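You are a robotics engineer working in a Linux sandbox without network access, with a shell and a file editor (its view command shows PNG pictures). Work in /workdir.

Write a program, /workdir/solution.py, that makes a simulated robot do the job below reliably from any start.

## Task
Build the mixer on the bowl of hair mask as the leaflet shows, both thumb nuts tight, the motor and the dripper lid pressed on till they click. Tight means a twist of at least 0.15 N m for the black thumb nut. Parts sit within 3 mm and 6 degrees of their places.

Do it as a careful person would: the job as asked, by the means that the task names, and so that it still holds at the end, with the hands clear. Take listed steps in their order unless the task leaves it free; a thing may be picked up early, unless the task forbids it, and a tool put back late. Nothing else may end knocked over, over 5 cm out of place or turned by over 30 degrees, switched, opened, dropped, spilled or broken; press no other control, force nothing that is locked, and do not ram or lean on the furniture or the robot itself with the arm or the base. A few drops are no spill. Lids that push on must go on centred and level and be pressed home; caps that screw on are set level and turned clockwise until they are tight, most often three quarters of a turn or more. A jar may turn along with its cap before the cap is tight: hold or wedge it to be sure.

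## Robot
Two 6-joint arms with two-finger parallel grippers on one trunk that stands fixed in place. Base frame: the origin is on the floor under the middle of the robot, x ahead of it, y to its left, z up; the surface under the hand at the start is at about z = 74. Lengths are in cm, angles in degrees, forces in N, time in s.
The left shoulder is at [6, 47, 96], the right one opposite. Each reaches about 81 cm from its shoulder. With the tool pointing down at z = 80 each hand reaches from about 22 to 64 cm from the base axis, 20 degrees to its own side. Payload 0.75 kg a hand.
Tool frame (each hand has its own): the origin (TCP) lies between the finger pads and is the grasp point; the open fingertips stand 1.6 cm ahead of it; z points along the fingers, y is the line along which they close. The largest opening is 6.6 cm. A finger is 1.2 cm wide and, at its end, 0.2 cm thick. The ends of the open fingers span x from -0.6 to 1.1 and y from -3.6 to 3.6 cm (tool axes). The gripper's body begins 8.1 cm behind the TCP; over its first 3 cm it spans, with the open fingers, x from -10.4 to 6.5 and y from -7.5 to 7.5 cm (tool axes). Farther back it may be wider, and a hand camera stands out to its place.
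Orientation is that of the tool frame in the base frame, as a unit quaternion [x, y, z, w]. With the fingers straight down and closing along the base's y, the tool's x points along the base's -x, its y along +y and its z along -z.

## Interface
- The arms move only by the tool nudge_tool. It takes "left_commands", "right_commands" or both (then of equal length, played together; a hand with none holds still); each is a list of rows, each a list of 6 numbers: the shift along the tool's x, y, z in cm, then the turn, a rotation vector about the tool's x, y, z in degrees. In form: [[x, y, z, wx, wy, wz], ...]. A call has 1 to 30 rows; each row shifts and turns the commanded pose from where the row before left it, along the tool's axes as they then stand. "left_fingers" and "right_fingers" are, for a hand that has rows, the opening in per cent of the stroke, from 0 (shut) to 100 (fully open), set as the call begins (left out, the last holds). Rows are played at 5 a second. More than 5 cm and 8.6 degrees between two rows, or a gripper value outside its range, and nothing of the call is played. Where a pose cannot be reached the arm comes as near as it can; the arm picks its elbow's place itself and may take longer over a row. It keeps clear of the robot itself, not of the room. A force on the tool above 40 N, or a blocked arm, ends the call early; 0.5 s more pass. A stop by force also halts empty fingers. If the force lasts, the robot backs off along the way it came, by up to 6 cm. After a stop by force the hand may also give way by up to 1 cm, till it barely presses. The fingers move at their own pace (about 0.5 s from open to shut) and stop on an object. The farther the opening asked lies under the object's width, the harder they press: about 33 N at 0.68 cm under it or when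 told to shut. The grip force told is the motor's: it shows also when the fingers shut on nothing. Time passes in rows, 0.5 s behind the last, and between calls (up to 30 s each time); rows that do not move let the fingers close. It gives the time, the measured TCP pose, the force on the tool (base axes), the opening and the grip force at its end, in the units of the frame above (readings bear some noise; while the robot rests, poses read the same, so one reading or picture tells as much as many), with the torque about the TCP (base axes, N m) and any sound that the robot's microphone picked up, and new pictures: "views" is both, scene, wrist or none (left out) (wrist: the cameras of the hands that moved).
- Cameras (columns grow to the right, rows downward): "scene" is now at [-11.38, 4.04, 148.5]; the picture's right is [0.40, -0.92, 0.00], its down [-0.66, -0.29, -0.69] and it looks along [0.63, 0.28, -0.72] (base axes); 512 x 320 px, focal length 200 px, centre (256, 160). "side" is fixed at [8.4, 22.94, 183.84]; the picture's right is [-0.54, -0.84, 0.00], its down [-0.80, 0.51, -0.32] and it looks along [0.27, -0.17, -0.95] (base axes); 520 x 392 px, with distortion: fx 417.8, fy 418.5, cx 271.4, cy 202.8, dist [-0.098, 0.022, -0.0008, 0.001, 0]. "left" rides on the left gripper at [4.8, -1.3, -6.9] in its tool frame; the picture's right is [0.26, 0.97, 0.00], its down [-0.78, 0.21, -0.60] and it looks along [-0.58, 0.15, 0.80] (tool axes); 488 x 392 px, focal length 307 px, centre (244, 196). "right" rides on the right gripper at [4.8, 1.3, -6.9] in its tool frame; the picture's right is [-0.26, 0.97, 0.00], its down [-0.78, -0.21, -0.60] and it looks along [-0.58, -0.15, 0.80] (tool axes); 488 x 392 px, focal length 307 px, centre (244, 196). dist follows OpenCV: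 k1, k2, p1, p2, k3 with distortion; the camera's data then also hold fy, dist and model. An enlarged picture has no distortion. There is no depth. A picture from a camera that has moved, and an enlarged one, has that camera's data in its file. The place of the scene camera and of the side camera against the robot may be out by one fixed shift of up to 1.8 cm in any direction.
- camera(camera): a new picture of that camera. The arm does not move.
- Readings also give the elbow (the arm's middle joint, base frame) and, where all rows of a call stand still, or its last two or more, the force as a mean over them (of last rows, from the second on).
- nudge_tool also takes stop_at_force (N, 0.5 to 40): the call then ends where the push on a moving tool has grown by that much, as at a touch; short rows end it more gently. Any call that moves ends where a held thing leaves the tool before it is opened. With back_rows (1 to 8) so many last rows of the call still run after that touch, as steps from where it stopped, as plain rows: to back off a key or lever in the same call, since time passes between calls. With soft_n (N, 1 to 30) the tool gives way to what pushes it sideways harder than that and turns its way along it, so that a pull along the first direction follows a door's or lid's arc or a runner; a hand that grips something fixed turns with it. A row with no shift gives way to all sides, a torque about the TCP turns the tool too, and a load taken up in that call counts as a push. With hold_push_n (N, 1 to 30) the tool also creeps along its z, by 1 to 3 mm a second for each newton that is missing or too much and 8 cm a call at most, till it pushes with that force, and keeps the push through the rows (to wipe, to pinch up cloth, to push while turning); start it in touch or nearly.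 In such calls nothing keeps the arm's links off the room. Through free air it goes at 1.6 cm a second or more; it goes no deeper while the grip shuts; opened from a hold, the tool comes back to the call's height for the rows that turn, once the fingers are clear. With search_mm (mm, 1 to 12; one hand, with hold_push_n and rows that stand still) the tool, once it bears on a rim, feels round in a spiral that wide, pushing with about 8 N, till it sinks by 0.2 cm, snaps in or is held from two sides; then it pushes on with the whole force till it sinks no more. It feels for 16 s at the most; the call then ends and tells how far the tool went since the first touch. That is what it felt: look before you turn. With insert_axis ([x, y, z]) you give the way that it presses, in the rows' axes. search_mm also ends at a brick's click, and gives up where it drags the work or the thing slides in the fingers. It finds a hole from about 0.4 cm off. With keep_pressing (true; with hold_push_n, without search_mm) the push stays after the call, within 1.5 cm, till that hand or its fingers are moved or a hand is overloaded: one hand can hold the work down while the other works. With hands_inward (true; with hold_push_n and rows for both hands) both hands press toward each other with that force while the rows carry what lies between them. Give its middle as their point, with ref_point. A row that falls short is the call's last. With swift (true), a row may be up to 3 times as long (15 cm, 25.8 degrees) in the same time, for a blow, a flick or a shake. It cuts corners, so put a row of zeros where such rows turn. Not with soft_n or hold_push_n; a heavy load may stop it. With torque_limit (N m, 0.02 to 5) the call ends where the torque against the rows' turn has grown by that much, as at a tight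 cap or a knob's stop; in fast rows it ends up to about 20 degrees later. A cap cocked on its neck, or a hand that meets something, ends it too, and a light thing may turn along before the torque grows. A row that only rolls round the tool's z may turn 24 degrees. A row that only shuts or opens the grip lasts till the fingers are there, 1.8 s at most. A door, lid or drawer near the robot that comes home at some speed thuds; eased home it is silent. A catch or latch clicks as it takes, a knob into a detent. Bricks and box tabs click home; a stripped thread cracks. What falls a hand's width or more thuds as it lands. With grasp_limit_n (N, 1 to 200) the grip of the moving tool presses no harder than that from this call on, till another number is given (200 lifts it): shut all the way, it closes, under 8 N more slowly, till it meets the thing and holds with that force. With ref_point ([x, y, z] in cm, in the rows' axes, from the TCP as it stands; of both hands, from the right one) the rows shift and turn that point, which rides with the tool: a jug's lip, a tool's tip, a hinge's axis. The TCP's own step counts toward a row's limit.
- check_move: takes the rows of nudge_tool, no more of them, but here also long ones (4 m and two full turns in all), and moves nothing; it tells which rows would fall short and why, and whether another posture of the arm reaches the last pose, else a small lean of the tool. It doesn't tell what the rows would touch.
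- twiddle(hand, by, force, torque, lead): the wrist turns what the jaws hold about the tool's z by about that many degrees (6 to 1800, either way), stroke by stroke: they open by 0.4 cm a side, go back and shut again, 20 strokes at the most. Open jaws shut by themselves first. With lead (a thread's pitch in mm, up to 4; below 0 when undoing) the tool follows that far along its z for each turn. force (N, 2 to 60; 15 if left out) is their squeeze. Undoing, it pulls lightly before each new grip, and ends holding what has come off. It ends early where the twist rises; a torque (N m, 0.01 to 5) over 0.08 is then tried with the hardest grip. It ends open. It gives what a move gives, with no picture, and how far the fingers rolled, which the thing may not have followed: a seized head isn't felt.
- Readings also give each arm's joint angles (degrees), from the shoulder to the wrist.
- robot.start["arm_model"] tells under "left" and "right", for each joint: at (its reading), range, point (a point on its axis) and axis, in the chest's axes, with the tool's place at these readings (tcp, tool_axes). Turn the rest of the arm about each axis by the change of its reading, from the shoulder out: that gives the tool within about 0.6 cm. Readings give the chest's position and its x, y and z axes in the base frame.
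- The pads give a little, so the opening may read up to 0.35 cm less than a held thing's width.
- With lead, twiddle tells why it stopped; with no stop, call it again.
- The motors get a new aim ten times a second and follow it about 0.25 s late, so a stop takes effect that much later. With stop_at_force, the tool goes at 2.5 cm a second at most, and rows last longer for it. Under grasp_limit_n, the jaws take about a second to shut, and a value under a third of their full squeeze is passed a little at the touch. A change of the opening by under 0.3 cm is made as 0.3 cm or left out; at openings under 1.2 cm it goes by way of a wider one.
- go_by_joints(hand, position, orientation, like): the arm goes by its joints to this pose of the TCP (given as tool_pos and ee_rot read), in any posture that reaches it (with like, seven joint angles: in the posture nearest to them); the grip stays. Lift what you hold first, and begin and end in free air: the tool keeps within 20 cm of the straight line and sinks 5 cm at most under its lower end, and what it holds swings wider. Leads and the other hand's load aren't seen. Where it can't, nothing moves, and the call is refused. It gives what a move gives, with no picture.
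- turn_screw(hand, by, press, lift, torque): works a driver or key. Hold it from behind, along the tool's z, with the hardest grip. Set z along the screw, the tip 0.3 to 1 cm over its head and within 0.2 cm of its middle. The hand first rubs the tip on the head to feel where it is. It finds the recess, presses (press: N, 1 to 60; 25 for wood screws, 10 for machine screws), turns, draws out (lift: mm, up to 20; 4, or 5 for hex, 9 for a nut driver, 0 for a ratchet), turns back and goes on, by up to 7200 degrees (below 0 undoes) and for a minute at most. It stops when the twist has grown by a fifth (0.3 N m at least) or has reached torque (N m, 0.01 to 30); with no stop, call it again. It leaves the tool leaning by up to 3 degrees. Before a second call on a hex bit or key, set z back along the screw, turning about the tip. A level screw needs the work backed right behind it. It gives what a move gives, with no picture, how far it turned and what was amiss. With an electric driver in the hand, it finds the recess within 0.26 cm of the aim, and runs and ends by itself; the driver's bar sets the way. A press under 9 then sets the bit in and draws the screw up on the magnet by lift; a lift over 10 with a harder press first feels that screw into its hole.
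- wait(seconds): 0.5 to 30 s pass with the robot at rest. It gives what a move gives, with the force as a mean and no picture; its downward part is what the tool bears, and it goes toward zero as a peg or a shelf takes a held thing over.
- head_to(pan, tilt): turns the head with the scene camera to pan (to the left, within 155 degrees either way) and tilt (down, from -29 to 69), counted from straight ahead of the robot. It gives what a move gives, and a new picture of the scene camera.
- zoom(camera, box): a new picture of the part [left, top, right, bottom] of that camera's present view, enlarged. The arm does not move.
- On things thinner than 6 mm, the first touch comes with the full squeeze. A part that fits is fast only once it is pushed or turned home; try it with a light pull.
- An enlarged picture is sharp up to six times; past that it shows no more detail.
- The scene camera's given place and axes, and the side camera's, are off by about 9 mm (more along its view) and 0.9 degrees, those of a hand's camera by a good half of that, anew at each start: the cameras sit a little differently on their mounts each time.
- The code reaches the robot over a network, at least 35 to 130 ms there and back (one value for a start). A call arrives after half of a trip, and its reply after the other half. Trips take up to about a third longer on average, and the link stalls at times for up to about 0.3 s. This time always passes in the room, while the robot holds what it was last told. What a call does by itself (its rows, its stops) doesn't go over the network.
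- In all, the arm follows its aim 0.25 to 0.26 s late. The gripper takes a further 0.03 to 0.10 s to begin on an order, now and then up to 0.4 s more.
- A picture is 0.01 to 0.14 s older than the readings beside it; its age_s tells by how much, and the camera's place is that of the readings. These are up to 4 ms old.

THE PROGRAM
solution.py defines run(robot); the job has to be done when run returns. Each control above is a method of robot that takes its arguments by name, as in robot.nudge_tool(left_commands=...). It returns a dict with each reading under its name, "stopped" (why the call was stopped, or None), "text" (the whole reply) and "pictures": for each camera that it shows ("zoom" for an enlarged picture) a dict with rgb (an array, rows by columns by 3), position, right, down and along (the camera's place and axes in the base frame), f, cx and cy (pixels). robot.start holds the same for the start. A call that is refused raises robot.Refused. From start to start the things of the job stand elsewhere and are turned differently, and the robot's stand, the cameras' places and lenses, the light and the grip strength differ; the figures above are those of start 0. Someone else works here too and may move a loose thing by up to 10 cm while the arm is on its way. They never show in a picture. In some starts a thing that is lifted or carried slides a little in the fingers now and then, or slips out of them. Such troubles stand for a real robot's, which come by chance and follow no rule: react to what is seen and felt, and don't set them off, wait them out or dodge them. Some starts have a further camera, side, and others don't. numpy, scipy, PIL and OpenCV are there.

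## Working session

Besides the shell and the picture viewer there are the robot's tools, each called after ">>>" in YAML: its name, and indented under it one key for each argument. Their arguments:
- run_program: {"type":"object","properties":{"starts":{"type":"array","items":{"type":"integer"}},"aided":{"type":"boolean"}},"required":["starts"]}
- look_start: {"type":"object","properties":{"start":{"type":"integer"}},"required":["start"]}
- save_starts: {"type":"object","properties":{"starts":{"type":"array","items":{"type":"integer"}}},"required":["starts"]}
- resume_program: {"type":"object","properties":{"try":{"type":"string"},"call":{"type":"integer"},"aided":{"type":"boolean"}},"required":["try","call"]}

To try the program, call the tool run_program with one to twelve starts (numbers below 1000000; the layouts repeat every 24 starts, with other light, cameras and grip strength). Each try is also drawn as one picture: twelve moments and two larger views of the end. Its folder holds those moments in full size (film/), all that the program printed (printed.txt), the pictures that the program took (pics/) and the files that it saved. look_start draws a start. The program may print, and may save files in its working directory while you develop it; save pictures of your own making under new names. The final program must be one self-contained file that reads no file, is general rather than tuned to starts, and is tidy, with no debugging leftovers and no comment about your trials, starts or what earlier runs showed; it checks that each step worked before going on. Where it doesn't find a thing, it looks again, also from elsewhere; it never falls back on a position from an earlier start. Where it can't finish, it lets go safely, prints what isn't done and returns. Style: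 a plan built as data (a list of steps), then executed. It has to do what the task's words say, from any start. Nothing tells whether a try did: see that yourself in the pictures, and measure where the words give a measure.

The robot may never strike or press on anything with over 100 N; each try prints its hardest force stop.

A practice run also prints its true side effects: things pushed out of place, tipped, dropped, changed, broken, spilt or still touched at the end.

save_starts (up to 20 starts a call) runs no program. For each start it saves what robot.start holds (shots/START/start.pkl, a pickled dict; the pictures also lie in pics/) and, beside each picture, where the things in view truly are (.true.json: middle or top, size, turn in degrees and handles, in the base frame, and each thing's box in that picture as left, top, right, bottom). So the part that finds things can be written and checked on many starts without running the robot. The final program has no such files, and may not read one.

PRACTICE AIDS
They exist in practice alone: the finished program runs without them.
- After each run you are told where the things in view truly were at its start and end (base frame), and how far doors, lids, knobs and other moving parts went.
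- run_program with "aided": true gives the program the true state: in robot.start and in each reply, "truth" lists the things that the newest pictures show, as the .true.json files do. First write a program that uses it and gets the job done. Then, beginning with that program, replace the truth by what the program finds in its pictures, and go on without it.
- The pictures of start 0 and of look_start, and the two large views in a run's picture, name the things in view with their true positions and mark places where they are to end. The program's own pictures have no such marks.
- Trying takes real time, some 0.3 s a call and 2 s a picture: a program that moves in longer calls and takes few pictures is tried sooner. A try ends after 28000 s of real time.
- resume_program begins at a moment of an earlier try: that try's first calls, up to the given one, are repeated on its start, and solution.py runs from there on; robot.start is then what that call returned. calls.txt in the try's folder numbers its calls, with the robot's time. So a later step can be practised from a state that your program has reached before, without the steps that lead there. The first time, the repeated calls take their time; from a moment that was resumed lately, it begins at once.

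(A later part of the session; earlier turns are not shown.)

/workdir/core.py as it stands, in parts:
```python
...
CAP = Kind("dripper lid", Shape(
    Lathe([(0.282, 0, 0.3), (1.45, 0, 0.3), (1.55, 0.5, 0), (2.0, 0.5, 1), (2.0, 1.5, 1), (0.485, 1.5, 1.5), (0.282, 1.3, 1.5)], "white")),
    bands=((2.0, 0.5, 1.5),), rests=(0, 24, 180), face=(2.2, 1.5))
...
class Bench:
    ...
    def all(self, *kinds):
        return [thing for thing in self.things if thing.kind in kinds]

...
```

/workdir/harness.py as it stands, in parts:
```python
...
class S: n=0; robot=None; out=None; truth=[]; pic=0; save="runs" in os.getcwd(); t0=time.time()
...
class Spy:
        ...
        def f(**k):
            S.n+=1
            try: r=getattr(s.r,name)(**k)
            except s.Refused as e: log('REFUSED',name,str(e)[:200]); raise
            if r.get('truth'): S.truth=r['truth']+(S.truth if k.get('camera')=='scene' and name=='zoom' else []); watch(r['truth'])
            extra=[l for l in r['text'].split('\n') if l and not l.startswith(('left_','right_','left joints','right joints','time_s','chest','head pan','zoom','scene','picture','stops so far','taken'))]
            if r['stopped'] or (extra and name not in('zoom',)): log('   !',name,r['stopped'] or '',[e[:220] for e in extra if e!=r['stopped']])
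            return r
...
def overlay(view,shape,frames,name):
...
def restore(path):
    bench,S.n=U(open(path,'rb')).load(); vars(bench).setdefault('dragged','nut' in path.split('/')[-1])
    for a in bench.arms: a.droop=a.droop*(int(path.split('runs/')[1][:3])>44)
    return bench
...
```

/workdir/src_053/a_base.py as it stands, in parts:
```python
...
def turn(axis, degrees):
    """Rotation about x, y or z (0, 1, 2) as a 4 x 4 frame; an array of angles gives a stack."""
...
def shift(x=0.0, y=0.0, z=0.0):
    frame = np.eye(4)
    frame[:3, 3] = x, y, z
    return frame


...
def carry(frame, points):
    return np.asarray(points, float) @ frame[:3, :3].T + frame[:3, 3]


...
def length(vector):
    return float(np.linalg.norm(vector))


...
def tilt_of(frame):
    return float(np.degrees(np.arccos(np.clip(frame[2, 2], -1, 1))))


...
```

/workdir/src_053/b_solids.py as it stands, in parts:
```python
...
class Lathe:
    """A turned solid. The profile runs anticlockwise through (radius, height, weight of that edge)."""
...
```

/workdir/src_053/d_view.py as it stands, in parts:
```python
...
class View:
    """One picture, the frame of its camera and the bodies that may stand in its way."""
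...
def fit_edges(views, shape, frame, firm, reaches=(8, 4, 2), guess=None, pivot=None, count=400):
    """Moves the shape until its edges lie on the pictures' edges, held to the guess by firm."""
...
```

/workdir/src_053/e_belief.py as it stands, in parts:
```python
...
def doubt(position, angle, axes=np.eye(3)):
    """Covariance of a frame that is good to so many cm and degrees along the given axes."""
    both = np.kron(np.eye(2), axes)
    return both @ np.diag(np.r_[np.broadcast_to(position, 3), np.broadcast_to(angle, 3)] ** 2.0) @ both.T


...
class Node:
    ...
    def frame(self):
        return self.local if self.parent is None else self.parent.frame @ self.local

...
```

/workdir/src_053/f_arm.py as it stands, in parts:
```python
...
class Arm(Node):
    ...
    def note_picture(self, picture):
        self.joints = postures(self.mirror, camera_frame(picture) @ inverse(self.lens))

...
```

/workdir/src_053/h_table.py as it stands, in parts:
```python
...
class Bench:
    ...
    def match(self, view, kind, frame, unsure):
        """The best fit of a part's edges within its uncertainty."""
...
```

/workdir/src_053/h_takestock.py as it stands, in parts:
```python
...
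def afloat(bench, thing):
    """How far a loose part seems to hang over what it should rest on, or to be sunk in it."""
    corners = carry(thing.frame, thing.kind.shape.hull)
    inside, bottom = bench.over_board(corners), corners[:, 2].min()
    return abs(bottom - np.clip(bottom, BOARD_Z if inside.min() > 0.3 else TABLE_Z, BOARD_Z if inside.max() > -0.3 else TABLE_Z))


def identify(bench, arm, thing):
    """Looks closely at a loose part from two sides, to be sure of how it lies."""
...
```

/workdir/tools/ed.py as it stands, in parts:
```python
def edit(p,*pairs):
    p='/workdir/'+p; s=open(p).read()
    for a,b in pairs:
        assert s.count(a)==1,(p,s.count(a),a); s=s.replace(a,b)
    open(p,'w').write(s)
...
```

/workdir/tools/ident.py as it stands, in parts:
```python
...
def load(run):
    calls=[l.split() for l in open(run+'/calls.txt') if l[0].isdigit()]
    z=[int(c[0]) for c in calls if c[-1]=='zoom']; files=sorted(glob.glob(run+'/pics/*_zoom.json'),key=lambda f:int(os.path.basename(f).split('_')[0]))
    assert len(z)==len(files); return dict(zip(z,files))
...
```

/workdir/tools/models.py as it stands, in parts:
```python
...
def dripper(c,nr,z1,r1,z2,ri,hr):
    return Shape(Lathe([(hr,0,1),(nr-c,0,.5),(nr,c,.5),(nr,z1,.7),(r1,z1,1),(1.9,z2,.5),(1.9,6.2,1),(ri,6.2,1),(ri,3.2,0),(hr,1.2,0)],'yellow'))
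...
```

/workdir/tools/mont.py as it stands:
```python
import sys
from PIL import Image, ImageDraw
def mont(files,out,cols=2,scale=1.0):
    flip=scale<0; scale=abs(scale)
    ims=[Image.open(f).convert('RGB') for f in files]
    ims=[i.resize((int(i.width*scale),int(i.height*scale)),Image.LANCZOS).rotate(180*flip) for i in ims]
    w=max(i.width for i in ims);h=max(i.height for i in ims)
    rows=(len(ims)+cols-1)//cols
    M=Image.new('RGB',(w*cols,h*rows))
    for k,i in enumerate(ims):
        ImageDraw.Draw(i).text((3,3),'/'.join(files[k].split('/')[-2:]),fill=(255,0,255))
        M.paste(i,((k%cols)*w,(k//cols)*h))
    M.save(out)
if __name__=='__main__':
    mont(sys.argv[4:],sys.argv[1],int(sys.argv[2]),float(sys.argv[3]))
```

```bash
cd /workdir && cat src/h_table.py; sed -n 1,90p src/c_parts.py
```

```text
# ---------------------------------------------------------------- the bench: what stands where, and looking at it

PICTURE = np.array([488.0, 392.0])
WRIST_FOCUS = 306.6
PARKED = {"left": (-20, -15, 100, 0, 85), "right": (-5, -15, 100, 0, 85)}
SAFE_Z = 87.0   # above all loose parts, wherever they may have got to
STIRS = ((0.05, 1.0), (0.3, 4.0), (1.0, 12.0), (2.2, 28.0))
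TABLE = (Shape(box((20, 130), (-120, 130), (60, TABLE_Z))), shift())


class Bench:
    def __init__(self, robot):
        self.robot, self.belief = robot, Belief()
        self.left, self.right = self.arms = [Arm(robot, self.belief, side) for side in ("left", "right")]
        self.left.mate, self.right.mate = self.right, self.left
        picture = robot.head_to(pan=12, tilt=50)["pictures"]["scene"]
        self.head = Node(self.belief, None, camera_frame(picture), doubt((1.3, 1.3, 1.5), 0.9))
        self.things = [Thing(self.belief, kind) for kind in STOCK]
        self.boards, self.bowl = self.all(*BOARDS), self.all(BOWL)[0]
        self.fitted, self.done, self.clutter, self.dragged = {"bowl": self.bowl}, set(), [], False

    def all(self, *kinds):
        return [thing for thing in self.things if thing.kind in kinds]

    def bodies(self, *without):
        """Everything that a hand must keep clear of, but for what the hands carry."""
        return [t.body for t in self.things if t not in without and t.root.parent not in self.arms] + [TABLE] + self.clutter

    def kin(self, thing):
        return [t for t in self.things if t is not thing and t.root is thing.root]

    def screens(self, thing):
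        return [arm.body for arm in self.arms] + [t.screen for t in self.things if t is not thing and not t.missing]

    def over_board(self, points):
        """How far within a board's edge each point lies; negative beside the boards."""
        inside = [PLANK.hull.max(0)[:2] - np.abs(carry(inverse(board.frame), points)[:, :2]) for board in self.boards]
        return np.max(np.min(inside, -1), 0)

    # looking

    def overview(self):
        """One large picture of the bench, pieced together from enlarged ones of the scene camera."""
        wide = View(self.robot.camera(camera="scene")["pictures"]["scene"], self.head.frame)
        self.clutter = clutter_in(wide)
        corners = np.clip(wide.project(list(product((23, 78), (-44, 74), (TABLE_Z, 84)))), 0, wide.size)
        tile = np.array([16, 10]) * round(wide.f / 36)
        counts = np.minimum(np.ceil(np.ptp(corners, axis=0) / tile).astype(int), wide.size // tile)
        first = np.clip((corners.min(0) + corners.max(0) - counts * tile) / 2, 0, wide.size - counts * tile).astype(int)

        def enlarged(corner):
            picture = self.robot.zoom(camera="scene", box=np.r_[corner, corner + tile].tolist())["pictures"]["zoom"]
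            rgb, (x, y) = np.asarray(picture["rgb"]), corner
            wanted, given = (cv2.GaussianBlur(part.astype(np.float32) + 4, (0, 0), 5) for part in (
                wide.rgb[y:y + tile[1], x:x + tile[0]], cv2.resize(rgb, tile.tolist(), interpolation=cv2.INTER_AREA)))
            return dict(picture, rgb=np.clip(rgb * cv2.resize(wanted / given, rgb.shape[1::-1]), 0, 255).astype(np.uint8))

        tiles = [[enlarged(first + tile * (i, j)) for i in range(counts[0])] for j in range(counts[1])]
        return View(dict(tiles[0][0], rgb=np.vstack([np.hstack([t["rgb"] for t in row]) for row in tiles])), self.head.frame)

    def snap(self, arm, things=(), most=5.0):
        """A picture from the hand's camera, enlarged so far that the things still fit in."""
        middle, half = PICTURE / 2, PICTURE / 2
        if things:
            pixels = []
            for thing in things:
                local = carry(inverse(arm.camera.frame) @ thing.frame, thing.kind.shape.hull)
                most = min(most, max(thing.kind.finest * local[:, 2].mean() / WRIST_FOCUS, 1))
                unsure = self.unsureness(arm.camera, thing, thing.centre)[1]
                margin = 6 + 2.5 * np.sqrt(np.trace(unsure[:3, :3]) / 2) * WRIST_FOCUS / max(local[:, 2].min(), 4)
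                flat = local[:, :2] / np.maximum(local[:, 2:], 1) * WRIST_FOCUS + PICTURE / 2
                pixels += [flat.min(0) - margin, flat.max(0) + margin]
            low, high = np.clip([np.min(pixels, 0), np.max(pixels, 0)], 0, PICTURE)
            half = PICTURE / 2 * np.clip(((high - low) / PICTURE).max(), 1 / most, 1)
            middle = np.clip((low + high) / 2, half, PICTURE - half)
        picture = self.robot.zoom(camera=arm.side, box=np.r_[middle - half, middle + half].tolist())["pictures"]["zoom"]
        arm.note_picture(picture)
        return View(picture, arm.camera.frame)

    def unsureness(self, camera, node, pivot, across=np.inf):
        """How a node moves against a camera with the belief's figures, and the covariance of that.

        The fewer pixels the node spans, the less its size in the picture tells about its distance."""
        slopes = node.motion(pivot) - camera.motion(pivot)
        ray = pivot - camera.frame[:3, 3]
        jitter = doubt((0.015, 0.015, (0.004 + 1.2 / across) * length(ray)), 0.15, rotation_of(turn_between(UP, ray)))
        return slopes, slopes @ self.belief.cov @ slopes.T + jitter

    def match(self, view, kind, frame, unsure):
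        """The best fit of a part's edges within its uncertainty."""
        shape, firm = kind.shape, np.linalg.inv(unsure)
        axis, scale = frame[:3, 2], view.scale(carry(frame, shape.centre))
        sideways = np.sqrt(np.linalg.eigvalsh(view.frame[:3, :2].T @ unsure[:3, :3] @ view.frame[:3, :2])[-1])
        spin = np.sqrt(axis @ unsure[3:, 3:] @ axis)
        lean = np.sqrt(max(np.trace(unsure[3:, 3:]) - spin ** 2, 0) / 2)
        pace = min(kind.period / 3, 40 / shape.half[0]) if kind.period else 360
        count = int(min(2.5 * spin, kind.period / 2) / pace + 0.4)
        starts = [frame @ turn(2, k * pace) for k in range(-count, count + 1)]
        if lean > 8:
            leans = np.vstack([np.zeros((1, 2))] + [ring(15 * k, 6 * k) for k in range(1, int(lean / 7.5) + 1)])
            starts = [nudged(start, np.r_[0, 0, 0, frame[:3, :2] @ way], carry(frame, shape.centre)) for start in starts for way in leans]
        ray = carry(frame, shape.centre) - view.eye
        deep, swell = np.sqrt(unit(ray) @ unsure[:3, :3] @ unit(ray)), 6 * length(ray) / (shape.radius * scale)
        count = int(min(2.5 * deep / swell, 3))
        starts = [shift(*unit(ray) * k * max(swell, 0.8 * deep)) @ start for start in starts for k in range(-count, count + 1)]
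        if 2.5 * sideways * scale > 8 or len(starts) > 5:
            stride = 2 if sideways * scale < 30 else 4
            starts = [found for _, found in sorted((view.slide(shape, start, 3 * sideways * scale, stride) for start in starts),
                                                   key=lambda slid: -slid[0])[:3]] + [frame]
        loose = scale * (min(sideways, 0.1) + np.radians(min(lean, 6)) * shape.radius + 0.01 * np.sqrt(np.trace(unsure[:3, :3])) * shape.radius)
        reaches = (20, 14, 8, 5, 3, 2) if loose > 10 else (12, 8, 4, 2) if loose > 4 else (7, 4, 2)
        fits = [fit_edges([view], shape, start, firm, reaches, frame) for start in starts]
        expected = view.outline(shape, frame)[3].sum()
        for fit in fits:
            fit.score *= min(fit.seen / (0.7 * expected + 1), 1)
        away = [difference(fit.frame, frame, shape.centre) for fit in fits]
        return max(zip(fits, away), key=lambda pair: pair[0].score - 0.004 * pair[1] @ firm @ pair[1])[0]

    def measure(self, camera, view, thing, least=0.33):
        """Finds a thing in a picture and takes that into the belief.

        Gives the score of the match, 0 if the thing isn't there, and None where too little of it can be seen."""
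        view.frame, view.screens = camera.frame, self.screens(thing)
        scale = view.scale(thing.centre)
        slopes, unsure = self.unsureness(camera, thing, thing.centre, 2 * thing.kind.shape.radius * scale)
        if thing.missing or view.outline(*thing.body)[3].sum() < 12 + min(0.6 * scale * np.sqrt(np.trace(unsure[:3, :3])), 30):
            return None
        fit = self.match(view, thing.kind, thing.frame, unsure)
        step = difference(fit.frame, thing.frame, thing.kind.shape.centre)
        surprise = step @ np.linalg.solve(unsure, step)
        if fit.score - 0.003 * max(surprise - 12, 0) < least or surprise > 60:
            return 0 if fit.seen > 60 else None
        self.belief.absorb(slopes, unsure, step, fit.spread)
        return fit.score - 0.002 * surprise

    def measure_fingers(self, arm, view):
        """The fingers in a picture tell how the camera sits on the hand."""
        shape, view.frame, view.screens = fingertips(round(arm.gap, 2)), arm.camera.frame, []
        slopes, unsure = self.unsureness(arm.camera, arm, carry(arm.frame, shape.centre))
        fit = self.match(view, Kind("fingers", shape), arm.frame, unsure)
        if fit.score > 0.52:
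            self.belief.absorb(slopes, unsure, difference(fit.frame, arm.frame, shape.centre), fit.spread)

    def find(self, camera, view, thing):
        """Measures a thing that may have moved, a little or else a good deal. The farther, the better it has to match."""
        thing.stir(*STIRS[0])
        outcomes = [(0, self.belief.state())]
        for level, stir in enumerate(STIRS):
            with self.belief.trial():
                if level:
                    thing.stir(*stir)
                score = self.measure(camera, view, thing, 0.21 + 0.055 * level)
                if score and thing.out_of_pads:
                    score = 0
                if score is None and len(outcomes) == 1:
                    return None
                if score:
                    outcomes.append((score - 0.055 * level, self.belief.state()))
            if score and score > 0.42:
                break
        score, state = max(outcomes, key=lambda outcome: outcome[0])
        self.belief.go_back(state)
        return score

    def look(self, arm, thing, kin=(), most=5.0):
        """Takes a picture of a thing and gives what find gives. Its kin are measured too, and may vouch for it."""
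        view = self.snap(arm, [thing], most)
        found = self.find(arm.camera, view, thing)
        vouched = [self.measure(arm.camera, view, other) for other in kin]
        return found or (None if any(vouched) else found)

    # moving about

    def swept(self, arm, postures, gap):
        """For each posture, balls that fill the arm, its hand and its load."""
        balls = hand_balls(round(max(arm.gap, gap or 0), 1))
        if arm.load:
            balls = np.vstack([balls, spread_balls(arm.load.local, filling_of(arm.load.kind))])
        return np.concatenate([spread_balls(arm.tool_at(postures), balls), arm.limb_balls(postures)], -2)

    def clearance(self, arm, postures, gap=None, limit=3.0, without=()):
        """For each posture, how far the arm, its hand and its load stay from everything."""
        balls = self.swept(arm, postures, gap)
        others = [arm.mate.body] + ([arm.mate.load.body] if arm.mate.load else [])
        limbs = arm.mate.limb_balls(arm.mate.joints)
        large = balls[..., balls.reshape(-1, balls.shape[-2], 4)[0, :, 3] > 2, None, :]
        apart = (np.linalg.norm(large[..., :3] - limbs[:, :3], axis=-1) - large[..., 3] - limbs[:, 3]).min((-1, -2))
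        return np.minimum(room_for(balls, self.bodies(*without) + others, limit), apart)

    def route(self, arm, goal, gap=None):
        """Postures to pass on the way to a goal posture, and by how much that way falls short of a safe distance."""
        options = []
        for first, last in sorted(product((0, 6, 12, 20, 28), repeat=2), key=sum):
            corners = np.array([arm.joints, arm.raised(arm.joints, first), arm.raised(goal, last), goal])
            if np.isfinite(strain(corners[1:3][[first > 0, last > 0]])).all():
                counts = [int(np.abs(b - a) @ (0.5, 0.5, 0.4, 0.15, 0.2, 0.08)) + 1 for a, b in zip(corners, corners[1:])]
                way = np.vstack([np.linspace(a, b, n, endpoint=False) for a, b, n in zip(corners, corners[1:], counts)] + [goal])
                room, tips = self.clearance(arm, way, gap), arm.tool_at(way)[:, :3, 3]
                ends = [room[k] + 0.25 * np.linalg.norm(tips - tips[k], axis=1) - 0.2 for k in (0, -1)]
                low = lowest(self.swept(arm, way, gap))
                floors = [low[k] + np.linalg.norm((tips - tips[k])[:, :2], axis=1) - 4 for k in (0, -1)]
                dip = min(0.1 * (np.minimum(np.minimum(*floors), SAFE_Z - 1) - low).max(), 0.5)
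                options.append((max((np.minimum(np.minimum(*ends), 2.5) - room).max(), dip), corners[1:]))
                if options[-1][0] <= 0:
                    break
        short, corners = min(options, key=lambda option: option[0])
        return corners, short

    def travel(self, arm, goal, gap=None, pace=1.2):
        """Takes the arm to a posture by a free way."""
        arm.anchor()
        corners, short = self.route(arm, goal, gap)
        if short > 1.5:
            raise Mishap(f"no free way for the {arm.side} arm")
        arm.parent.loosen(0.35 * abs(overhang(goal) - overhang(arm.joints)), 0)
        if arm.follow(corners, pace, 2, gap=gap):
            raise Mishap(f"the {arm.side} arm was stopped on its way")

    def park(self, arm):
        goal = np.r_[PARKED[arm.side], np.clip(arm.joints[5], -90, 90)]
        if np.abs(arm.joints - goal)[:3].max() > 5:
            self.travel(arm, goal)

    def vantages(self, arm, point, distance, elevation=90):
        """Postures from which the hand's camera sees a point from about an elevation, the easiest first."""
        tools = np.array([turn(2, heading) @ turn(1, 180 + tilt) @ turn(2, roll - heading) for tilt in (0, 15, 30, 45, 60)
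                          for heading in range(0, 360, 45 if tilt else 360) for roll in range(0, 360, 30)])
        sight = carry(arm.lens, distance * unit(np.array([0, -0.25, 1])))
        tools[:, :3, 3] = point - tools[:, :3, :3] @ sight
        back = unit((tools @ arm.lens)[:, :3, 3] - point)
        low = np.maximum(SAFE_Z - lowest(spread_balls(tools, hand_balls(STROKE))), 0)
        tools[:, :3, 3] += back * (low / np.maximum(back[:, 2], 0.3))[:, None]
        postures = arm.solve(tools)
        cost = strain(postures) + low / 20 + np.abs(postures - arm.joints)[:, 3:].max(1) / 400
        cost += (360 / elevation * (np.sin(np.radians(elevation)) - back[:, 2])) ** 2 / 4
        order = np.argsort(cost)[:min(np.isfinite(cost).sum(), 120)]
        return postures[order][self.clearance(arm, postures[order], STROKE, 4.0) > 3.5]

    def tour(self, arm, point, distance, count, elevation=90):
        """Takes the hand's camera to see a point, each time from another side."""
        options = self.vantages(arm, point, distance, elevation)
        sights = unit((arm.tool_at(options) @ arm.lens)[:, :3, 3] - point)
        cost = np.linspace(0, 90 / elevation, len(options))
        for _ in range(min(count, len(options))):
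            best = cost.argmin()
            self.travel(arm, options[best], STROKE)
            yield
            cost += 3 * np.maximum(1 - np.linalg.norm(sights - sights[best], axis=1) / 0.6, 0)
            cost += np.abs(options - options[best]).max(1) / 150

    def inspect(self, arm, thing, views=1, least=0.0):
        """Measures a thing and its kin from above, and from other sides if need be."""
        seen = 0
        for _ in self.tour(arm, thing.centre, 15 + thing.kind.shape.radius, views + 2):
            seen += (self.look(arm, thing, self.kin(thing), 4.0 if seen else 2.0) or 0) > least
            if seen == views:
                break
        if not seen:
            raise Lost(thing)


# ---------------------------------------------------------------- the parts and the hand


@dataclass(eq=False)
class Kind:
    """A sort of part. Its z axis points up once it is fitted."""

    name: str
    shape: Shape
    bands: tuple = ()        # (radius, low, high) of the round stretches that the fingers may take, the best first
    handle: tuple = (0, 0)   # where the axis of those stretches lies
    period: float = 0.0      # the turn after which it looks the same; 0 for a plain turned part
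    keyed: bool = False      # it has to be fitted at a given turn
    stands: bool = True      # it may be set down upright on the way
    heft: float = 0.0        # how much it matters to hold it near its middle
    finest: float = 70.0     # pixels to the centimetre, beyond which its facets show
    rests: tuple = (0,)      # the tilts at which it may lie
    face: tuple = ()         # the gap of the fingertips and the height at which they press it home
    lift: float = 3.0        # how far it has to go straight up when it is taken
    slender: bool = False    # it needs a long bite, and its tip in sight while it is fitted


def toothed(count, root, tip, height, colour):
    tooth = [(root, -0.12, 0), (tip, -0.051, 0), (tip, 0.051, 0), (root, 0.12, 0)]
    outline = np.vstack([carry(turn(2, 360 * k / count), tooth)[:, :2] for k in range(count)])
    wheel = Lathe([(0.3, 0, 1), (tip, 0, 0), (tip, height, 0), (0.3, height, 0)], colour, outline=0)
    return wheel, Trace(outline, height, facing=1), Trace(outline, 0, facing=-1)


def post(x, y, foot, wide, shoulder, slim, top, colour, chamfer=0.1):
    return Lathe([(0, foot, 0), (wide, foot, 0.5), (wide, shoulder, 0.5), (slim, shoulder, 0.5), (slim, top - chamfer, 0.4),
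                  (slim - chamfer, top, 1), (0, top, 0)], colour, shift(x, y))


SHAFTS = ((2.2, 0.0), (-2.2, 0.0))
STUDS = ((5.5, 0.4), (-5.5, 0.4))
DRIVE = (1.2, 3.72)
SPOUT = (0.0, -5.5)
WIRE = ((0.63, 0, 0.44), (1.93, 0, 0.82), (1.93, 0, 4.55), (0.3, 0, 5.98))

BOWL = Kind("bowl", Shape(
    Lathe([(0, 0, 0), (6.3, 0, 0.5), (7.8, 8.0, 1), (7.8, 8.6, 1), (7.8, 8.8, 0.2), (7.4, 8.8, 0.2), (6.4, 1.5, 0), (0, 1.5, 0)],
          "glass", outline=0),
    Lathe([(0, 1.5, 0), (6.4, 1.5, 0), (6.54, 2.13, 1), (0, 2.13, 0)], "mask", outline=0),
    *[Lathe([(0, 2.13, 0), (0.3, 2.13, 1), (0.3, 3.52, 2), (0.14, 3.72, 3), (0, 3.72, 0)], "steel", shift(x, y), 2) for x, y in SHAFTS]),
    period=180, keyed=True)
BEATER = Kind("beater", Shape(
    Lathe([(0, 0, 0), (0.63, 0, 1), (0.63, 2.55, 0.5), (0.3, 3.03, 0.3), (0.3, 10.27, 1), (0.17, 10.4, 2), (0, 10.4, 0)], "steel"),
    *[rod(carry(turn(2, a), p), carry(turn(2, a), q), 0.095, "steel", 0.5) for a in (0, 90, 180, 270) for p, q in zip(WIRE, WIRE[1:])]),
    bands=((0.3, 6.4, 10.3),), period=90, stands=False, heft=0.05, rests=(0, 90, 101))
LID = Kind("lid", Shape(
    Lathe([(0, -1.27, 0), (7.3, -1.27, 0), (7.3, -0.45, 0), (8, -0.45, 0.5), (8, 0, 1), (0, 0, 0)], "cream"),
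    *[Bore(x, y, 0, [(0.88, 0, 2), (0.79, 0.1, 2)]) for x, y in SHAFTS], Bore(*SPOUT, 0, [(0.82, 0, 2), (0.73, 0.1, 2)]),
    *[post(x, y, 0, 0.6, 2.83, 0.3, 4.13, "cream") for x, y in STUDS], post(*DRIVE, 0, 0.8, 0.9, 0.4, 3.24, "cream")),
    bands=((0.4, 0.9, 3.14),), handle=DRIVE, period=360, keyed=True)
BUSH = Kind("bush", Shape(
    Lathe([(0.323, 0, 0.5), (0.637, 0, 0.5), (0.757, 0.12, 0.5), (0.757, 0.49, 0.5), (1.1, 0.49, 1), (1.1, 1.4, 1), (0.323, 1.4, 1)], "grey")),
    bands=((1.1, 0.49, 1.4),), rests=(0, 49, 90, 180))
ORANGE = Kind("orange gear", Shape(
    *toothed(28, 2.02, 2.33, 0.7, "orange"), Lathe([(0.323, 0.7, 0), (0.9, 0.7, 1), (0.9, 1.6, 2), (0.323, 1.6, 2)], "orange", outline=2)),
    bands=((0.9, 0.7, 1.6), (2.33, 0, 0.7)), period=360 / 28, rests=(0, 24, 148, 180))
BLUE = Kind("blue gear", Shape(
    *toothed(20, 1.42, 1.73, 0.7, "blue"), Lathe([(0.423, 0.7, 0), (0.8, 0.7, 0.5), (0.8, 2.6, 1), (0.423, 2.6, 1)], "blue")),
    bands=((0.8, 0.7, 2.6), (1.73, 0, 0.7)), period=360 / 20, rests=(0, 26, 112, 180))
COVER = Kind("cover", Shape(
    prism([(s * x, y) for s in (1, -1) for x, y in ((4.61, -3.0), (6.62, -1.21), (6.62, 2.39), (2.8, 6.42))], 0, 3.26, "green"),
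    Lathe([(2.25, 3.26, 0.5), (2.585, 3.26, 0.5), (2.585, 4.8, 1), (2.25, 4.8, 1)], "green", shift(*DRIVE)),
    circle(*DRIVE, 3.26, 0.96), *[circle(x, y, 3.26, 0.36, 2) for x, y in STUDS]),
    bands=((2.585, 3.26, 4.8),), handle=DRIVE, period=360, keyed=True)
NUT = Kind("thumb nut", Shape(
    Lathe([(0.328, 0.1, 0.5), (0.44, 0, 0.5), (0.717, 0, 1), (0.717, 0.706, 0.5), (0.98, 0.706, 0.3), (1.08, 0.81, 0.7), (1.08, 2.0, 1),
           (0.328, 2.0, 1)], "black")),
    bands=((1.09, 0.81, 2.0), (0.717, 0, 0.7)), finest=50, rests=(0, 90, 180))
MOTOR = Kind("motor", Shape(
    Lathe([(0, 0.8, 0), (1.09, 0.8, 0), (1.09, 0, 0.7), (2.045, 0, 0.5), (2.2, 0.155, 0.7), (2.2, 6.21, 0), (0, 6.21, 0)], "cream"),
    Lathe([(0, 6.21, 0), (2.2, 6.21, 1), (2.2, 7.4, 1), (0, 7.4, 0)], "green"),
    Lathe([(0, 7.4, 0), (2.2, 7.4, 0), (2.2, 8.78, 0.3), (1.774, 9.4, 0.5), (0, 9.4, 0)], "cream"),
    Lathe([(0, 9.4, 0), (1.084, 9.4, 1), (1.084, 9.7, 0.7), (0, 9.8, 0)], "green")),
    bands=((2.2, 0.2, 8.75),), heft=0.25, rests=(0, 90, 180), face=(3.2, 9.4))
DRIPPER = Kind("dripper", Shape(
    Lathe([(0.29, 0, 1), (0.545, 0, 0.5), (0.693, 0.15, 0.5), (0.693, 1.2, 0.7), (1.09, 1.2, 1), (1.9, 3.0, 0.5), (1.9, 6.2, 1),
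           (1.6, 6.2, 1), (1.6, 3.1, 0), (0.29, 1.3, 0)], "yellow")),
    bands=((1.9, 3.0, 6.2), (0.693, 0.15, 1.2)), stands=False, heft=0.05, rests=(0, 66, 90, 180))
CAP = Kind("dripper lid", Shape(
    Lathe([(0.282, 0, 0.3), (1.45, 0, 0.3), (1.55, 0.5, 0), (2.0, 0.5, 1), (2.0, 1.5, 1), (0.485, 1.5, 1.5), (0.282, 1.3, 1.5)], "white")),
    bands=((2.0, 0.5, 1.5),), rests=(0, 24, 180), face=(2.2, 1.5))
PIN = Kind("drip pin", Shape(
    Lathe([(0, 0, 0), (0.08, 0, 0.5), (0.25, 0.55, 0), (0.25, 5.52, 0), (0, 5.52, 0)], "steel"),
    Lathe([(0, 5.52, 0), (0.75, 5.52, 1), (0.75, 7.04, 0.7), (0.6, 7.2, 0.7), (0, 7.2, 0)], "red")),
    bands=((0.75, 5.52, 7.05), (0.25, 1.2, 5.5)), stands=False, rests=(0, 86), lift=6.5, slender=True)
```

```bash
cd /workdir && ls runs/053_start78/pics | grep png | awk -F_ '$1>1060 && $1<1200' | tr '\n' ' '; sed -n 1067,1078p runs/053_start78/calls.txt | tr '\n' ';'; cat runs/053_start78/pics/$(ls runs/053_start78/pics | grep json | tail -1); ls tools; cat src/e_belief.py | sed -n 60,147p
```

```text
1061_zoom.png 1064_zoom.png 1065_zoom.png 1067_zoom.png 1069_zoom.png 1077_zoom.png 1080_zoom.png 1085_zoom.png 1087_zoom.png 1088_zoom.png 1090_zoom.png 1093_zoom.png 1099_zoom.png 1103_zoom.png 1104_zoom.png 1117_zoom.png 1118_zoom.png 1120_zoom.png 1123_zoom.png 1124_zoom.png 1126_zoom.png 1128_zoom.png 1136_zoom.png 1139_zoom.png 1140_zoom.png 1142_zoom.png 1150_zoom.png 1158_zoom.png 1159_zoom.png 1173_zoom.png 1174_zoom.png 1176_zoom.png 1178_zoom.png 1186_zoom.png 1187_zoom.png 1190_zoom.png 1192_zoom.png 1067 2513.4 s zoom;1068 2518.4 s nudge_tool;1069 2518.5 s zoom;1070 2521.8 s nudge_tool;1071 2525.2 s nudge_tool;1072 2525.3 s zoom;1073 2525.6 s zoom;1074 2528.1 s nudge_tool;1075 2528.2 s zoom;1076 2537.3 s nudge_tool;1077 2537.4 s zoom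;1078 2538.7 s nudge_tool;{"position": [42.53, 20.22, 99.89], "right": [-0.2267, 0.9711, 0.0744], "down": [0.9032, 0.181, 0.3893], "along": [0.3646, 0.1555, -0.9181], "f": 473.4, "cx": 177.8, "cy": 302.6, "age_s": 0.049}brd.py
build.py
cal.py
col.py
dat.py
det.py
det0.py
ed.py
far.py
feat.py
fing.py
hid1.py
hid2.py
ident.py
label.py
lg.sh
meas.py
mis.sh
models.py
mont.py
mos.py
plan.py
res.sh
rev.py
scale.py
seg.sh
servo.py
servo2.py
show.py
tints.py
towel.py
why.py
        self.belief.reset(self, spread)

    @property
    def frame(self):
        return self.local if self.parent is None else self.parent.frame @ self.local

    def loosen(self, position, angle):
        """Allows for an unseen movement; the figures are along the room's axes."""
        self.belief.cov[self.slot, self.slot] += doubt(position, angle, self.frame[:3, :3].T)

    def correct(self, change):
        self.local = self.local @ make_frame(rotation_of(change[3:]), change[:3])

    def own_motion(self, pivot):
        frame = self.frame
        axes = frame[:3, :3]
        return np.block([[axes, np.radians(cross(axes.T, pivot - frame[:3, 3])).T], [np.zeros((3, 3)), axes]])

    def motion(self, pivot):
        """How the body point at pivot shifts and turns with each figure of the belief."""
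        slopes = np.zeros((6, Belief.SIZE)) if self.parent is None else self.parent.motion(pivot)
        slopes[:, self.slot] = self.own_motion(pivot)
        return slopes


class Thing(Node):
    """A part, a board or the leaflet. While it is missing, it stays an obstacle where it was last seen."""

    def __init__(self, belief, kind):
        super().__init__(belief, None, shift(), doubt(1.0, 1.0))
        self.kind, self.missing, self.false_places, self.leads, self.failed_grips = kind, True, [], [], []
        self.seat, self.clicked, self.tries = None, False, 0

    def put(self, frame, camera, position, angle):
        """Sets it where a camera saw it on a known level, so that it shares that camera's error."""
        self.attach(None, frame, np.zeros((6, 6)))
        ray, slopes, cov = self.centre - camera.frame[:3, 3], camera.motion(self.centre), self.belief.cov
        slopes[:3] -= np.outer(ray / ray[2], slopes[2])
        slopes[3:5] = 0
        slopes = np.linalg.solve(self.own_motion(self.centre), slopes)
        shared = slopes @ cov
        cov[self.slot], cov[:, self.slot], cov[self.slot, self.slot] = shared, shared.T, shared @ slopes.T
        self.loosen(position, angle)
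        self.missing = False

    def stir(self, position, angle):
        """Allows for the ways in which it may have moved: between the pads, or along what carries it, but never as far as its twin."""
        if isinstance(self.parent, Arm):
            back = inverse(self.local)
            lever = np.block([[np.eye(3), np.radians(cross(np.eye(3), -carry(back, PAD))).T], [np.zeros((3, 3)), np.eye(3)]])
            spread = doubt(position * np.array([1, 0.4, 1]), angle * np.array([0.6, 1, 0.6]), back[:3, :3])
            self.belief.cov[self.slot, self.slot] += lever @ spread @ lever.T
        elif self.parent is None:
            self.loosen(position * np.array([1, 1, 0.15]), angle * np.array([0.05, 0.05, 1]))
        else:
            play = 1.0 if self.kind is LID else 0.3
            lean = 0.6 * angle if self.kind is DRIPPER and angle > 4 else 0.1 * min(angle, 4.0)
            self.loosen(min(position, 0.3) * np.array([play, play, 0.2]), (lean, lean, 0.5 * min(angle, 4.0)))
            if STOCK.count(self.kind) > 1:
                position, angle = min(position, 0.3), min(angle, 4.0)
            self.parent.stir(*(position, angle) if self.parent.parent or position > 0.5 else (0.1 * position, 0.03 * angle))

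    @property
    def out_of_pads(self):
        """Whether it counts as held, though the fingers would not touch it."""
        if not isinstance(self.parent, Arm):
            return False
        pads = PAD + np.outer((0.5, -0.5), (0, self.parent.gap, 0))
        return self.kind.shape.distance(carry(inverse(self.local), pads)).max() > 0.9

    @property
    def root(self):
        return self.parent.root if isinstance(self.parent, Thing) else self

    @property
    def body(self):
        return self.kind.shape, self.frame

    @property
    def screen(self):
        """The body as it hides others; a board must not hide the foot of what stands on it."""
        return self.kind.shape, shift(z=-0.6 * (self.kind in BOARDS)) @ self.frame

    @property
    def centre(self):
        return carry(self.frame, self.kind.shape.centre)
```

```bash
cd /workdir && cat > tools/replay.py <<'E'
"""Offline helpers: recorded pictures of a run by call number."""
import sys,os; sys.path.insert(0,'/workdir'); os.chdir('/tmp')
from harness import *
import harness
from PIL import Image
harness.log=lambda *a: print(*a)
def pictures(run):
    calls=[int(l.split()[0]) for l in open('/workdir/runs/%s/calls.txt'%run) if l.split()[-1]=='zoom']
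    files=sorted(glob.glob('/workdir/runs/%s/pics/*_zoom.png'%run),key=lambda f:int(os.path.basename(f).split('_')[0]))
    return dict(zip(calls[::-1],files[::-1]))
def picture(f): return dict(json.load(open(f[:-3]+'json')),rgb=np.array(Image.open(f).convert('RGB')))
def feed(b,run,calls):
    P=pictures(run); q=list(calls)
    def snap(arm,things=(),most=5.0):
        p=picture(P[q.pop(0)]); arm.note_picture(p); return View(p,arm.camera.frame)
    b.snap=snap; b.tour=lambda arm,point,d,count,e=90: iter(range(count))
E
cat > /tmp/t1.py <<'E'
import sys; sys.path.insert(0,'/workdir/tools')
from replay import *
b=restore('/workdir/runs/053_start78/ck/dripper.pkl'); b.right.gap=6.6
feed(b,'053_start78',[1072,1073,1075])
cap=b.all(CAP)[0]
old=core.sightings
def sg(view,kind,*a,**k):
    r=old(view,kind,*a,**k)
    if kind is CAP:
        for s in r: print('   sight %.2f'%s.score,carry(s.frame,kind.shape.centre),s.frame[:3,2],'tilt %.0f'%tilt_of(s.frame))
    return r
core.sightings=sg
og=core.ground
def g(bench,thing,frame,camera): og(bench,thing,frame,camera); print('GROUND',thing.centre,thing.frame[:3,2]) if thing.kind is CAP else 0
core.ground=g
identify(b,b.right,cap); print(cap.centre,cap.frame[:3,2],afloat(b,cap))
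E
python3 /tmp/t1.py 2>&1 | grep -v "spot [^d]" | cut -c1-140
```

```text
   sight 0.63 [ 40.06 -20.43  75.41] [-0.01 -0.38  0.93] tilt 22
   sight 0.63 [ 40.06 -20.43  75.41] [-0.01 -0.38  0.93] tilt 22
   sight 0.58 [ 40.02 -20.48  75.8 ] [ 0.06 -0.01 -1.  ] tilt 176
   sight 0.57 [ 40.05 -20.49  75.3 ] [-0.05  0.02  1.  ] tilt 3
   sight 0.16 [ 40.89 -20.98  76.65] [ 0.37 -0.21  0.9 ] tilt 25
   sight 0.15 [ 41.26 -20.51  76.79] [0.03 0.16 0.99] tilt 9
   sight 0.13 [ 39.92 -19.02  74.3 ] [0.37 0.11 0.92] tilt 23
   sight 0.12 [ 41.91 -21.27  75.62] [-0.3  -0.   -0.95] tilt 162
   sight 0.11 [ 39.59 -18.76  75.65] [-0.03 -0.27  0.96] tilt 16
   sight 0.10 [ 40.36 -19.27  77.36] [ 0.16  0.02 -0.99] tilt 171
GROUND [ 40.08 -20.45  75.23] [-0.01 -0.38  0.93]
  spot dripper lid [ 40.08 -20.45  75.23] tilt 22 [0.63 0.63 0.58]
   sight 0.70 [ 40.05 -20.44  75.4 ] [-0.   -0.38  0.93] tilt 22
   sight 0.69 [ 40.05 -20.44  75.4 ] [-0.   -0.37  0.93] tilt 22
   sight 0.47 [ 40.03 -20.5   75.31] [-0.05  0.03  1.  ] tilt 3
   sight 0.47 [ 40.01 -20.49  75.81] [ 0.05 -0.03 -1.  ] tilt 177
   sight 0.16 [ 41.02 -21.1   76.06] [ 0.35 -0.16  0.92] tilt 23
   sight 0.13 [ 40.48 -19.17  75.14] [-0.13 -0.05  0.99] tilt 8
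   sight 0.10 [ 40.42 -19.27  74.87] [ 0.04  0.01 -1.  ] tilt 178
   sight 0.70 [ 40.04 -20.48  75.37] [ 0.01 -0.4   0.91] tilt 24
   sight 0.70 [ 40.04 -20.49  75.37] [ 0.01 -0.4   0.91] tilt 24
   sight 0.67 [ 39.96 -20.47  75.29] [ 0.12 -0.37  0.92] tilt 23
   sight 0.60 [ 40.07 -20.73  75.89] [-0.19  0.38 -0.91] tilt 155
   sight 0.15 [ 40.78 -18.86  74.58] [ 0.08 -0.08  0.99] tilt 6
   sight 0.13 [ 40.65 -20.97  74.66] [ 0.06  0.16 -0.99] tilt 170
   sight 0.12 [ 40.52 -20.18  77.13] [-0.47  0.38  0.8 ] tilt 37
GROUND [ 40.08 -20.46  75.23] [-0.   -0.38  0.93]
  m r dripper lid score 0.45 seen 266 step [ -0.03  -0.03   0.08 -22.64  -3.72  -1.79] chi 7
  m r dripper lid score 0.33 seen 317 step [ 0.03 -0.2   0.34  0.08  1.32  2.34] chi 5
GROUND [ 40.09 -20.54  74.83] [-0.05  0.03  1.  ]
  m r dripper lid score 0.45 seen 265 step [-0.06  0.04  0.47  0.01 -0.04  0.06] chi 1
  m r dripper lid score 0.33 seen 319 step [-0.01 -0.07  0.27 -1.55  1.62 43.14] chi 15
GROUND [ 40.13 -20.57  74.87] [ 0.05 -0.03 -1.  ]
  m r dripper lid score 0.46 seen 238 step [-0.11  0.09  0.93 -8.78  0.88 -0.53] chi 5
  m FAIL r dripper lid score 0.27 seen 286 step [ 0.03 -0.17  0.62  1.57  1.88  2.3 ] chi 12
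GROUND [ 41.16 -21.21  75.24] [ 0.35 -0.16  0.92]
  m r dripper lid score 0.45 seen 264 step [ -1.13   0.71   0.07 -11.1  -23.39   0.52] chi 15
  m r dripper lid score 0.39 seen 314 step [  0.02  -0.05   0.21  10.37  -4.42 -17.94] chi 10
GROUND [ 40.   -20.55  75.53] [-0.19  0.38 -0.91]
  m r dripper lid score 0.51 seen 231 step [  0.01   0.06   0.29 -23.08 -15.33  -1.87] chi 11
  m r dripper lid score 0.38 seen 281 step [-0.02 -0.14  0.32  2.65 -2.36 -5.56] chi 10
GROUND [ 40.83 -19.04  74.91] [ 0.08 -0.08  0.99]
  m r dripper lid score 0.45 seen 266 step [ -0.79  -1.45   0.4   -6.16  -6.76 -23.08] chi 19
  m r dripper lid score 0.33 seen 317 step [ -0.    -0.18   0.41   3.56  -2.91 -18.76] chi 5
GROUND [ 40.71 -21.16  75.08] [ 0.06  0.16 -0.99]
  m r dripper lid score 0.63 seen 278 step [-0.66  0.54  0.78 12.85  3.08  0.6 ] chi 7
  m r dripper lid score 0.68 seen 239 step [ -0.04  -0.03   0.21  -1.86  24.05 -34.44] chi 24
GROUND [ 40.71 -21.16  75.08] [ 0.06  0.16 -0.99]
  m r dripper lid score 0.63 seen 278 step [-0.66  0.54  0.78 12.85  3.08  0.6 ] chi 7
  m r dripper lid score 0.68 seen 239 step [ -0.04  -0.03   0.21  -1.86  24.05 -34.44] chi 24
[ 40.06 -20.65  75.85] [-0.16  0.39 -0.91] 0.0
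```

```bash
cd /workdir && python3 - <<'E'
import glob,json,collections
D=collections.defaultdict(dict)
for f in glob.glob('shots/*/pics/*.true.json'):
    s=int(f.split('/')[1])
    for t in json.load(open(f))['things']: D[t['name']][(s%24,tuple(t['centre']))]=t.get('tilt')
for n in D: print(n,sorted(collections.Counter(D[n].values()).items(),key=str))
E
grep -h "IDENT dripper lid" runs/05[3]*/log.txt runs/04[126]*/log.txt | awk '{print $(NF)}' | sort -n | uniq -c | tr '\n' ';'
```

```text
mixer bowl [(0, 20)]
wire beater [(0, 37), (89, 3)]
grey bush [(0, 30), (12, 1), (13, 1), (49, 1), (90, 6)]
orange gear [(0, 32), (14, 1), (15, 2), (16, 2), (17, 1), (18, 1), (21, 1)]
bowl lid [(0, 20)]
blue gear [(0, 14), (21, 1), (23, 1), (24, 1), (26, 1), (29, 1), (31, 1)]
gear cover [(0, 19), (7, 1)]
oil dripper [(0, 15), (67, 1), (68, 3), (90, 1)]
red drip pin [(0, 20)]
black thumb nut [(0, 25), (180, 12), (4, 3)]
cordless motor [(82, 1), (90, 17), (98, 1), (99, 1)]
dripper lid [(0, 17), (21, 1), (22, 1), (26, 1)]
parts board [(0, 1)]
     63 0;      1 21;      3 22;      1 25;      1 26;
```

```bash
cd /workdir && python3 - <<'E'
import sys; sys.path.insert(0,'tools')
from ed import edit
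edit('src/h_table.py',("""        fits = [fit_edges([view], shape, start, firm, reaches, frame) for start in starts]
""","""        fits = [fit_edges([view], shape, start, firm, reaches, frame) for start in starts]
        if loose > 4:
            fits.append(fit_edges([view], shape, frame, firm, (6, 4, 2)))
"""))
edit('src/c_parts.py',("Lathe([(0.282, 0, 0.3), (1.45, 0, 0.3), (1.55, 0.5, 0),","Lathe([(0.282, 0, 1), (1.42, 0, 1), (1.55, 0.12, 0), (1.55, 0.5, 0),"))
E
python3 tools/build.py; python3 /tmp/t1.py 2>&1 | grep -v -e "spot [^d]" -e sight | cut -c1-120; grep -n -A42 "^class Lathe" src/b_solids.py
```

```text
GROUND [ 40.08 -20.45  75.22] [-0.01 -0.38  0.93]
  spot dripper lid [ 40.08 -20.45  75.22] tilt 22 [0.63 0.63 0.55]
GROUND [ 40.08 -20.46  75.22] [-0.   -0.38  0.93]
  m r dripper lid score 0.73 seen 314 step [-0.02  0.02  0.18 -0.01  0.    0.  ] chi 0
  m r dripper lid score 0.75 seen 300 step [-0.01 -0.06  0.04  0.25  0.51 -0.73] chi 4
GROUND [ 40.1  -20.54  74.83] [-0.05  0.02  1.  ]
  m r dripper lid score 0.44 seen 274 step [-0.06  0.04  0.47 -0.1   0.08 -0.05] chi 1
  m r dripper lid score 0.32 seen 317 step [  0.02  -0.15   0.45   2.07  -1.13 -25.98] chi 5
GROUND [ 40.13 -20.57  74.91] [ 0.08  0.01 -1.  ]
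  m r dripper lid score 0.39 seen 326 step [-0.11  0.09  0.93  0.56 -1.88  0.01] chi 4
  m r dripper lid score 0.29 seen 364 step [-0.04 -0.15  0.5   1.46  0.56 -6.86] chi 10
GROUND [ 41.17 -21.22  75.22] [ 0.35 -0.14  0.93]
  m r dripper lid score 0.44 seen 273 step [ -1.13   0.73   0.09  -9.28 -23.72   0.56] chi 15
  m r dripper lid score 0.39 seen 313 step [  0.01  -0.04   0.2   10.09  -2.87 -17.9 ] chi 9
GROUND [ 40.   -20.51  75.46] [-0.11  0.37 -0.92]
  m r dripper lid score 0.48 seen 361 step [ 0.06 -0.12  0.41  0.19 -6.04 -2.42] chi 1
  m r dripper lid score 0.49 seen 344 step [-0.02 -0.06  0.09  1.19  3.35 -7.22] chi 4
GROUND [ 40.09 -19.69  75.41] [ 0.11 -0.34 -0.94]
  m r dripper lid score 0.35 seen 330 step [-0.07 -0.8   0.36  9.5   5.04 -0.87] chi 7
  m FAIL r dripper lid score 0.21 seen 370 step [ 0.02 -0.15  0.32  1.09  0.69  5.21] chi 5
GROUND [ 40.83 -19.04  74.91] [ 0.08 -0.08  0.99]
  m r dripper lid score 0.44 seen 273 step [ -0.79  -1.45   0.4   -5.61  -7.35 -23.98] chi 19
  m r dripper lid score 0.34 seen 317 step [ -0.01  -0.17   0.39   3.84  -2.43 -18.06] chi 6
GROUND [ 40.08 -20.46  75.22] [-0.   -0.38  0.93]
  m r dripper lid score 0.73 seen 314 step [-0.02  0.02  0.18 -0.01  0.    0.  ] chi 0
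  m r dripper lid score 0.75 seen 300 step [-0.01 -0.06  0.04  0.25  0.51 -0.73] chi 4
[ 40.05 -20.46  75.3 ] [-0.   -0.38  0.93] 0.0
13:class Lathe:
14-    """A turned solid. The profile runs anticlockwise through (radius, height, weight of that edge)."""
15-
16-    def __init__(self, profile, colour, frame=None, outline=1.0):
17-        profile = np.array(profile, float)
18-        self.corners, self.weights = profile[:, :2], profile[:, 2]
19-        self.steps = np.roll(self.corners, -1, 0) - self.corners
20-        self.walls = (self.corners[:, 0] + np.roll(self.corners[:, 0], -1)) > 1e-6
21-        self.colour, self.outline = colour, outline
22-        self.frame = np.eye(4) if frame is None else frame
23-        self.back = inverse(self.frame)
24-        self.hull = carry(self.frame, [(*xy, z) for r, z in self.corners for xy in ring(r, 16)])
25-
26-    def edges(self, eye, spacing):
27-        eye = carry(self.back, eye)
28-        found = []
29-        for (radius, z), weight in zip(self.corners, self.weights):
30-            if weight > 0:
31-                xy = ring(1.0, max(int(2 * np.pi * radius / spacing), 12), 7.0)
32-                flat = np.zeros(len(xy))
33-                found.append((np.c_[radius * xy, flat + z], np.c_[-xy[:, 1], xy[:, 0], flat], flat + weight))
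34-        sides = (self.steps[:, 1] > 0.5 * spacing) & self.walls & (self.outline > 0)
35-        start, step = self.corners[sides], self.steps[sides]
36-        cosine = (start[:, 0] + step[:, 0] / step[:, 1] * (eye[2] - start[:, 1])) / max(length(eye[:2]), 1e-6)
37-        seen = np.abs(cosine) < 0.97
38-        if seen.any():
39-            start, end = np.tile(start[seen], (2, 1)), np.tile((start + step)[seen], (2, 1))
40-            angle = np.arctan2(eye[1], eye[0]) + np.r_[np.arccos(cosine[seen]), -np.arccos(cosine[seen])]
41-            way = np.c_[np.cos(angle), np.sin(angle)]
42-            points, along, _ = strokes(np.c_[way * start[:, :1], start[:, 1]], np.c_[way * end[:, :1], end[:, 1]], spacing)
43-            found.append((points, along, np.full(len(points), self.outline)))
44-        return [(carry(self.frame, p), d @ self.frame[:3, :3].T, w) for p, d, w in found]
45-
46-    def hit(self, eye, rays):
47-        """How far along each ray the solid begins."""
48-        eye, rays = carry(self.back, eye), rays @ self.frame[:3, :3]
49-        (r, z), (dr, dz) = self.corners[self.walls].T, self.steps[self.walls].T
50-        flat = np.abs(dz) < 1e-6
51-        rise = np.where(np.abs(rays[:, 2:]) < 1e-9, 1e-9, rays[:, 2:])
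52-        a0, b0, c0 = (rays[:, :2] ** 2).sum(1)[:, None], (rays[:, :2] @ eye[:2])[:, None], eye[:2] @ eye[:2]
53-        t = (z[flat] - eye[2]) / rise
54-        share = (np.sqrt(np.maximum(a0 * t * t + 2 * b0 * t + c0, 0)) - r[flat]) / dr[flat]
55-        nearest = np.where((share >= 0) & (share <= 1) & (t > 0), t, np.inf).min(1, initial=np.inf)
```

```bash
cd /workdir && cat > /tmp/t2.py <<'E'
import sys; sys.path.insert(0,'/workdir/tools')
from replay import *
import harness
for s in (78,49,56,40,76,53,81,82,83,84,86,87):
    run='053_start%d'%s
    b=restore('/workdir/runs/%s/ck/dripper lid.pkl'%run); n=S.n
    cap=b.all(CAP)[0]; P=pictures(run); p=picture(P[n])
    arm=min(b.arms,key=lambda a:length(a.camera.frame[:3,3]-p['position'])); v=View(p,arm.camera.frame); v.screens=[arm.body]
    un=doubt(0.1,2.0); out=[]
    for f in (cap.frame, cap.frame@shift(z=2)@turn(1,180)):
        fit=b.match(v,CAP,f,un); out.append(fit.score)
        if s==78: overlay(v,CAP.shape,[fit.frame],'flip%d'%len(out))
    print(s,np.round(out,2))
E
python3 /tmp/t2.py; python3 tools/mont.py /tmp/a.png 2 0.9 /tmp/m/*flip*.jpg
```

```text
78 [0.63 0.74]
49 [0.67 0.4 ]
56 [0.71 0.42]
40 [0.9  0.57]
76 [0.84 0.53]
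53 [0.72 0.48]
81 [0.72 0.44]
82 [0.88 0.56]
83 [0.86 0.52]
84 [0.88 0.56]
86 [0.76 0.46]
87 [0.79 0.48]
```

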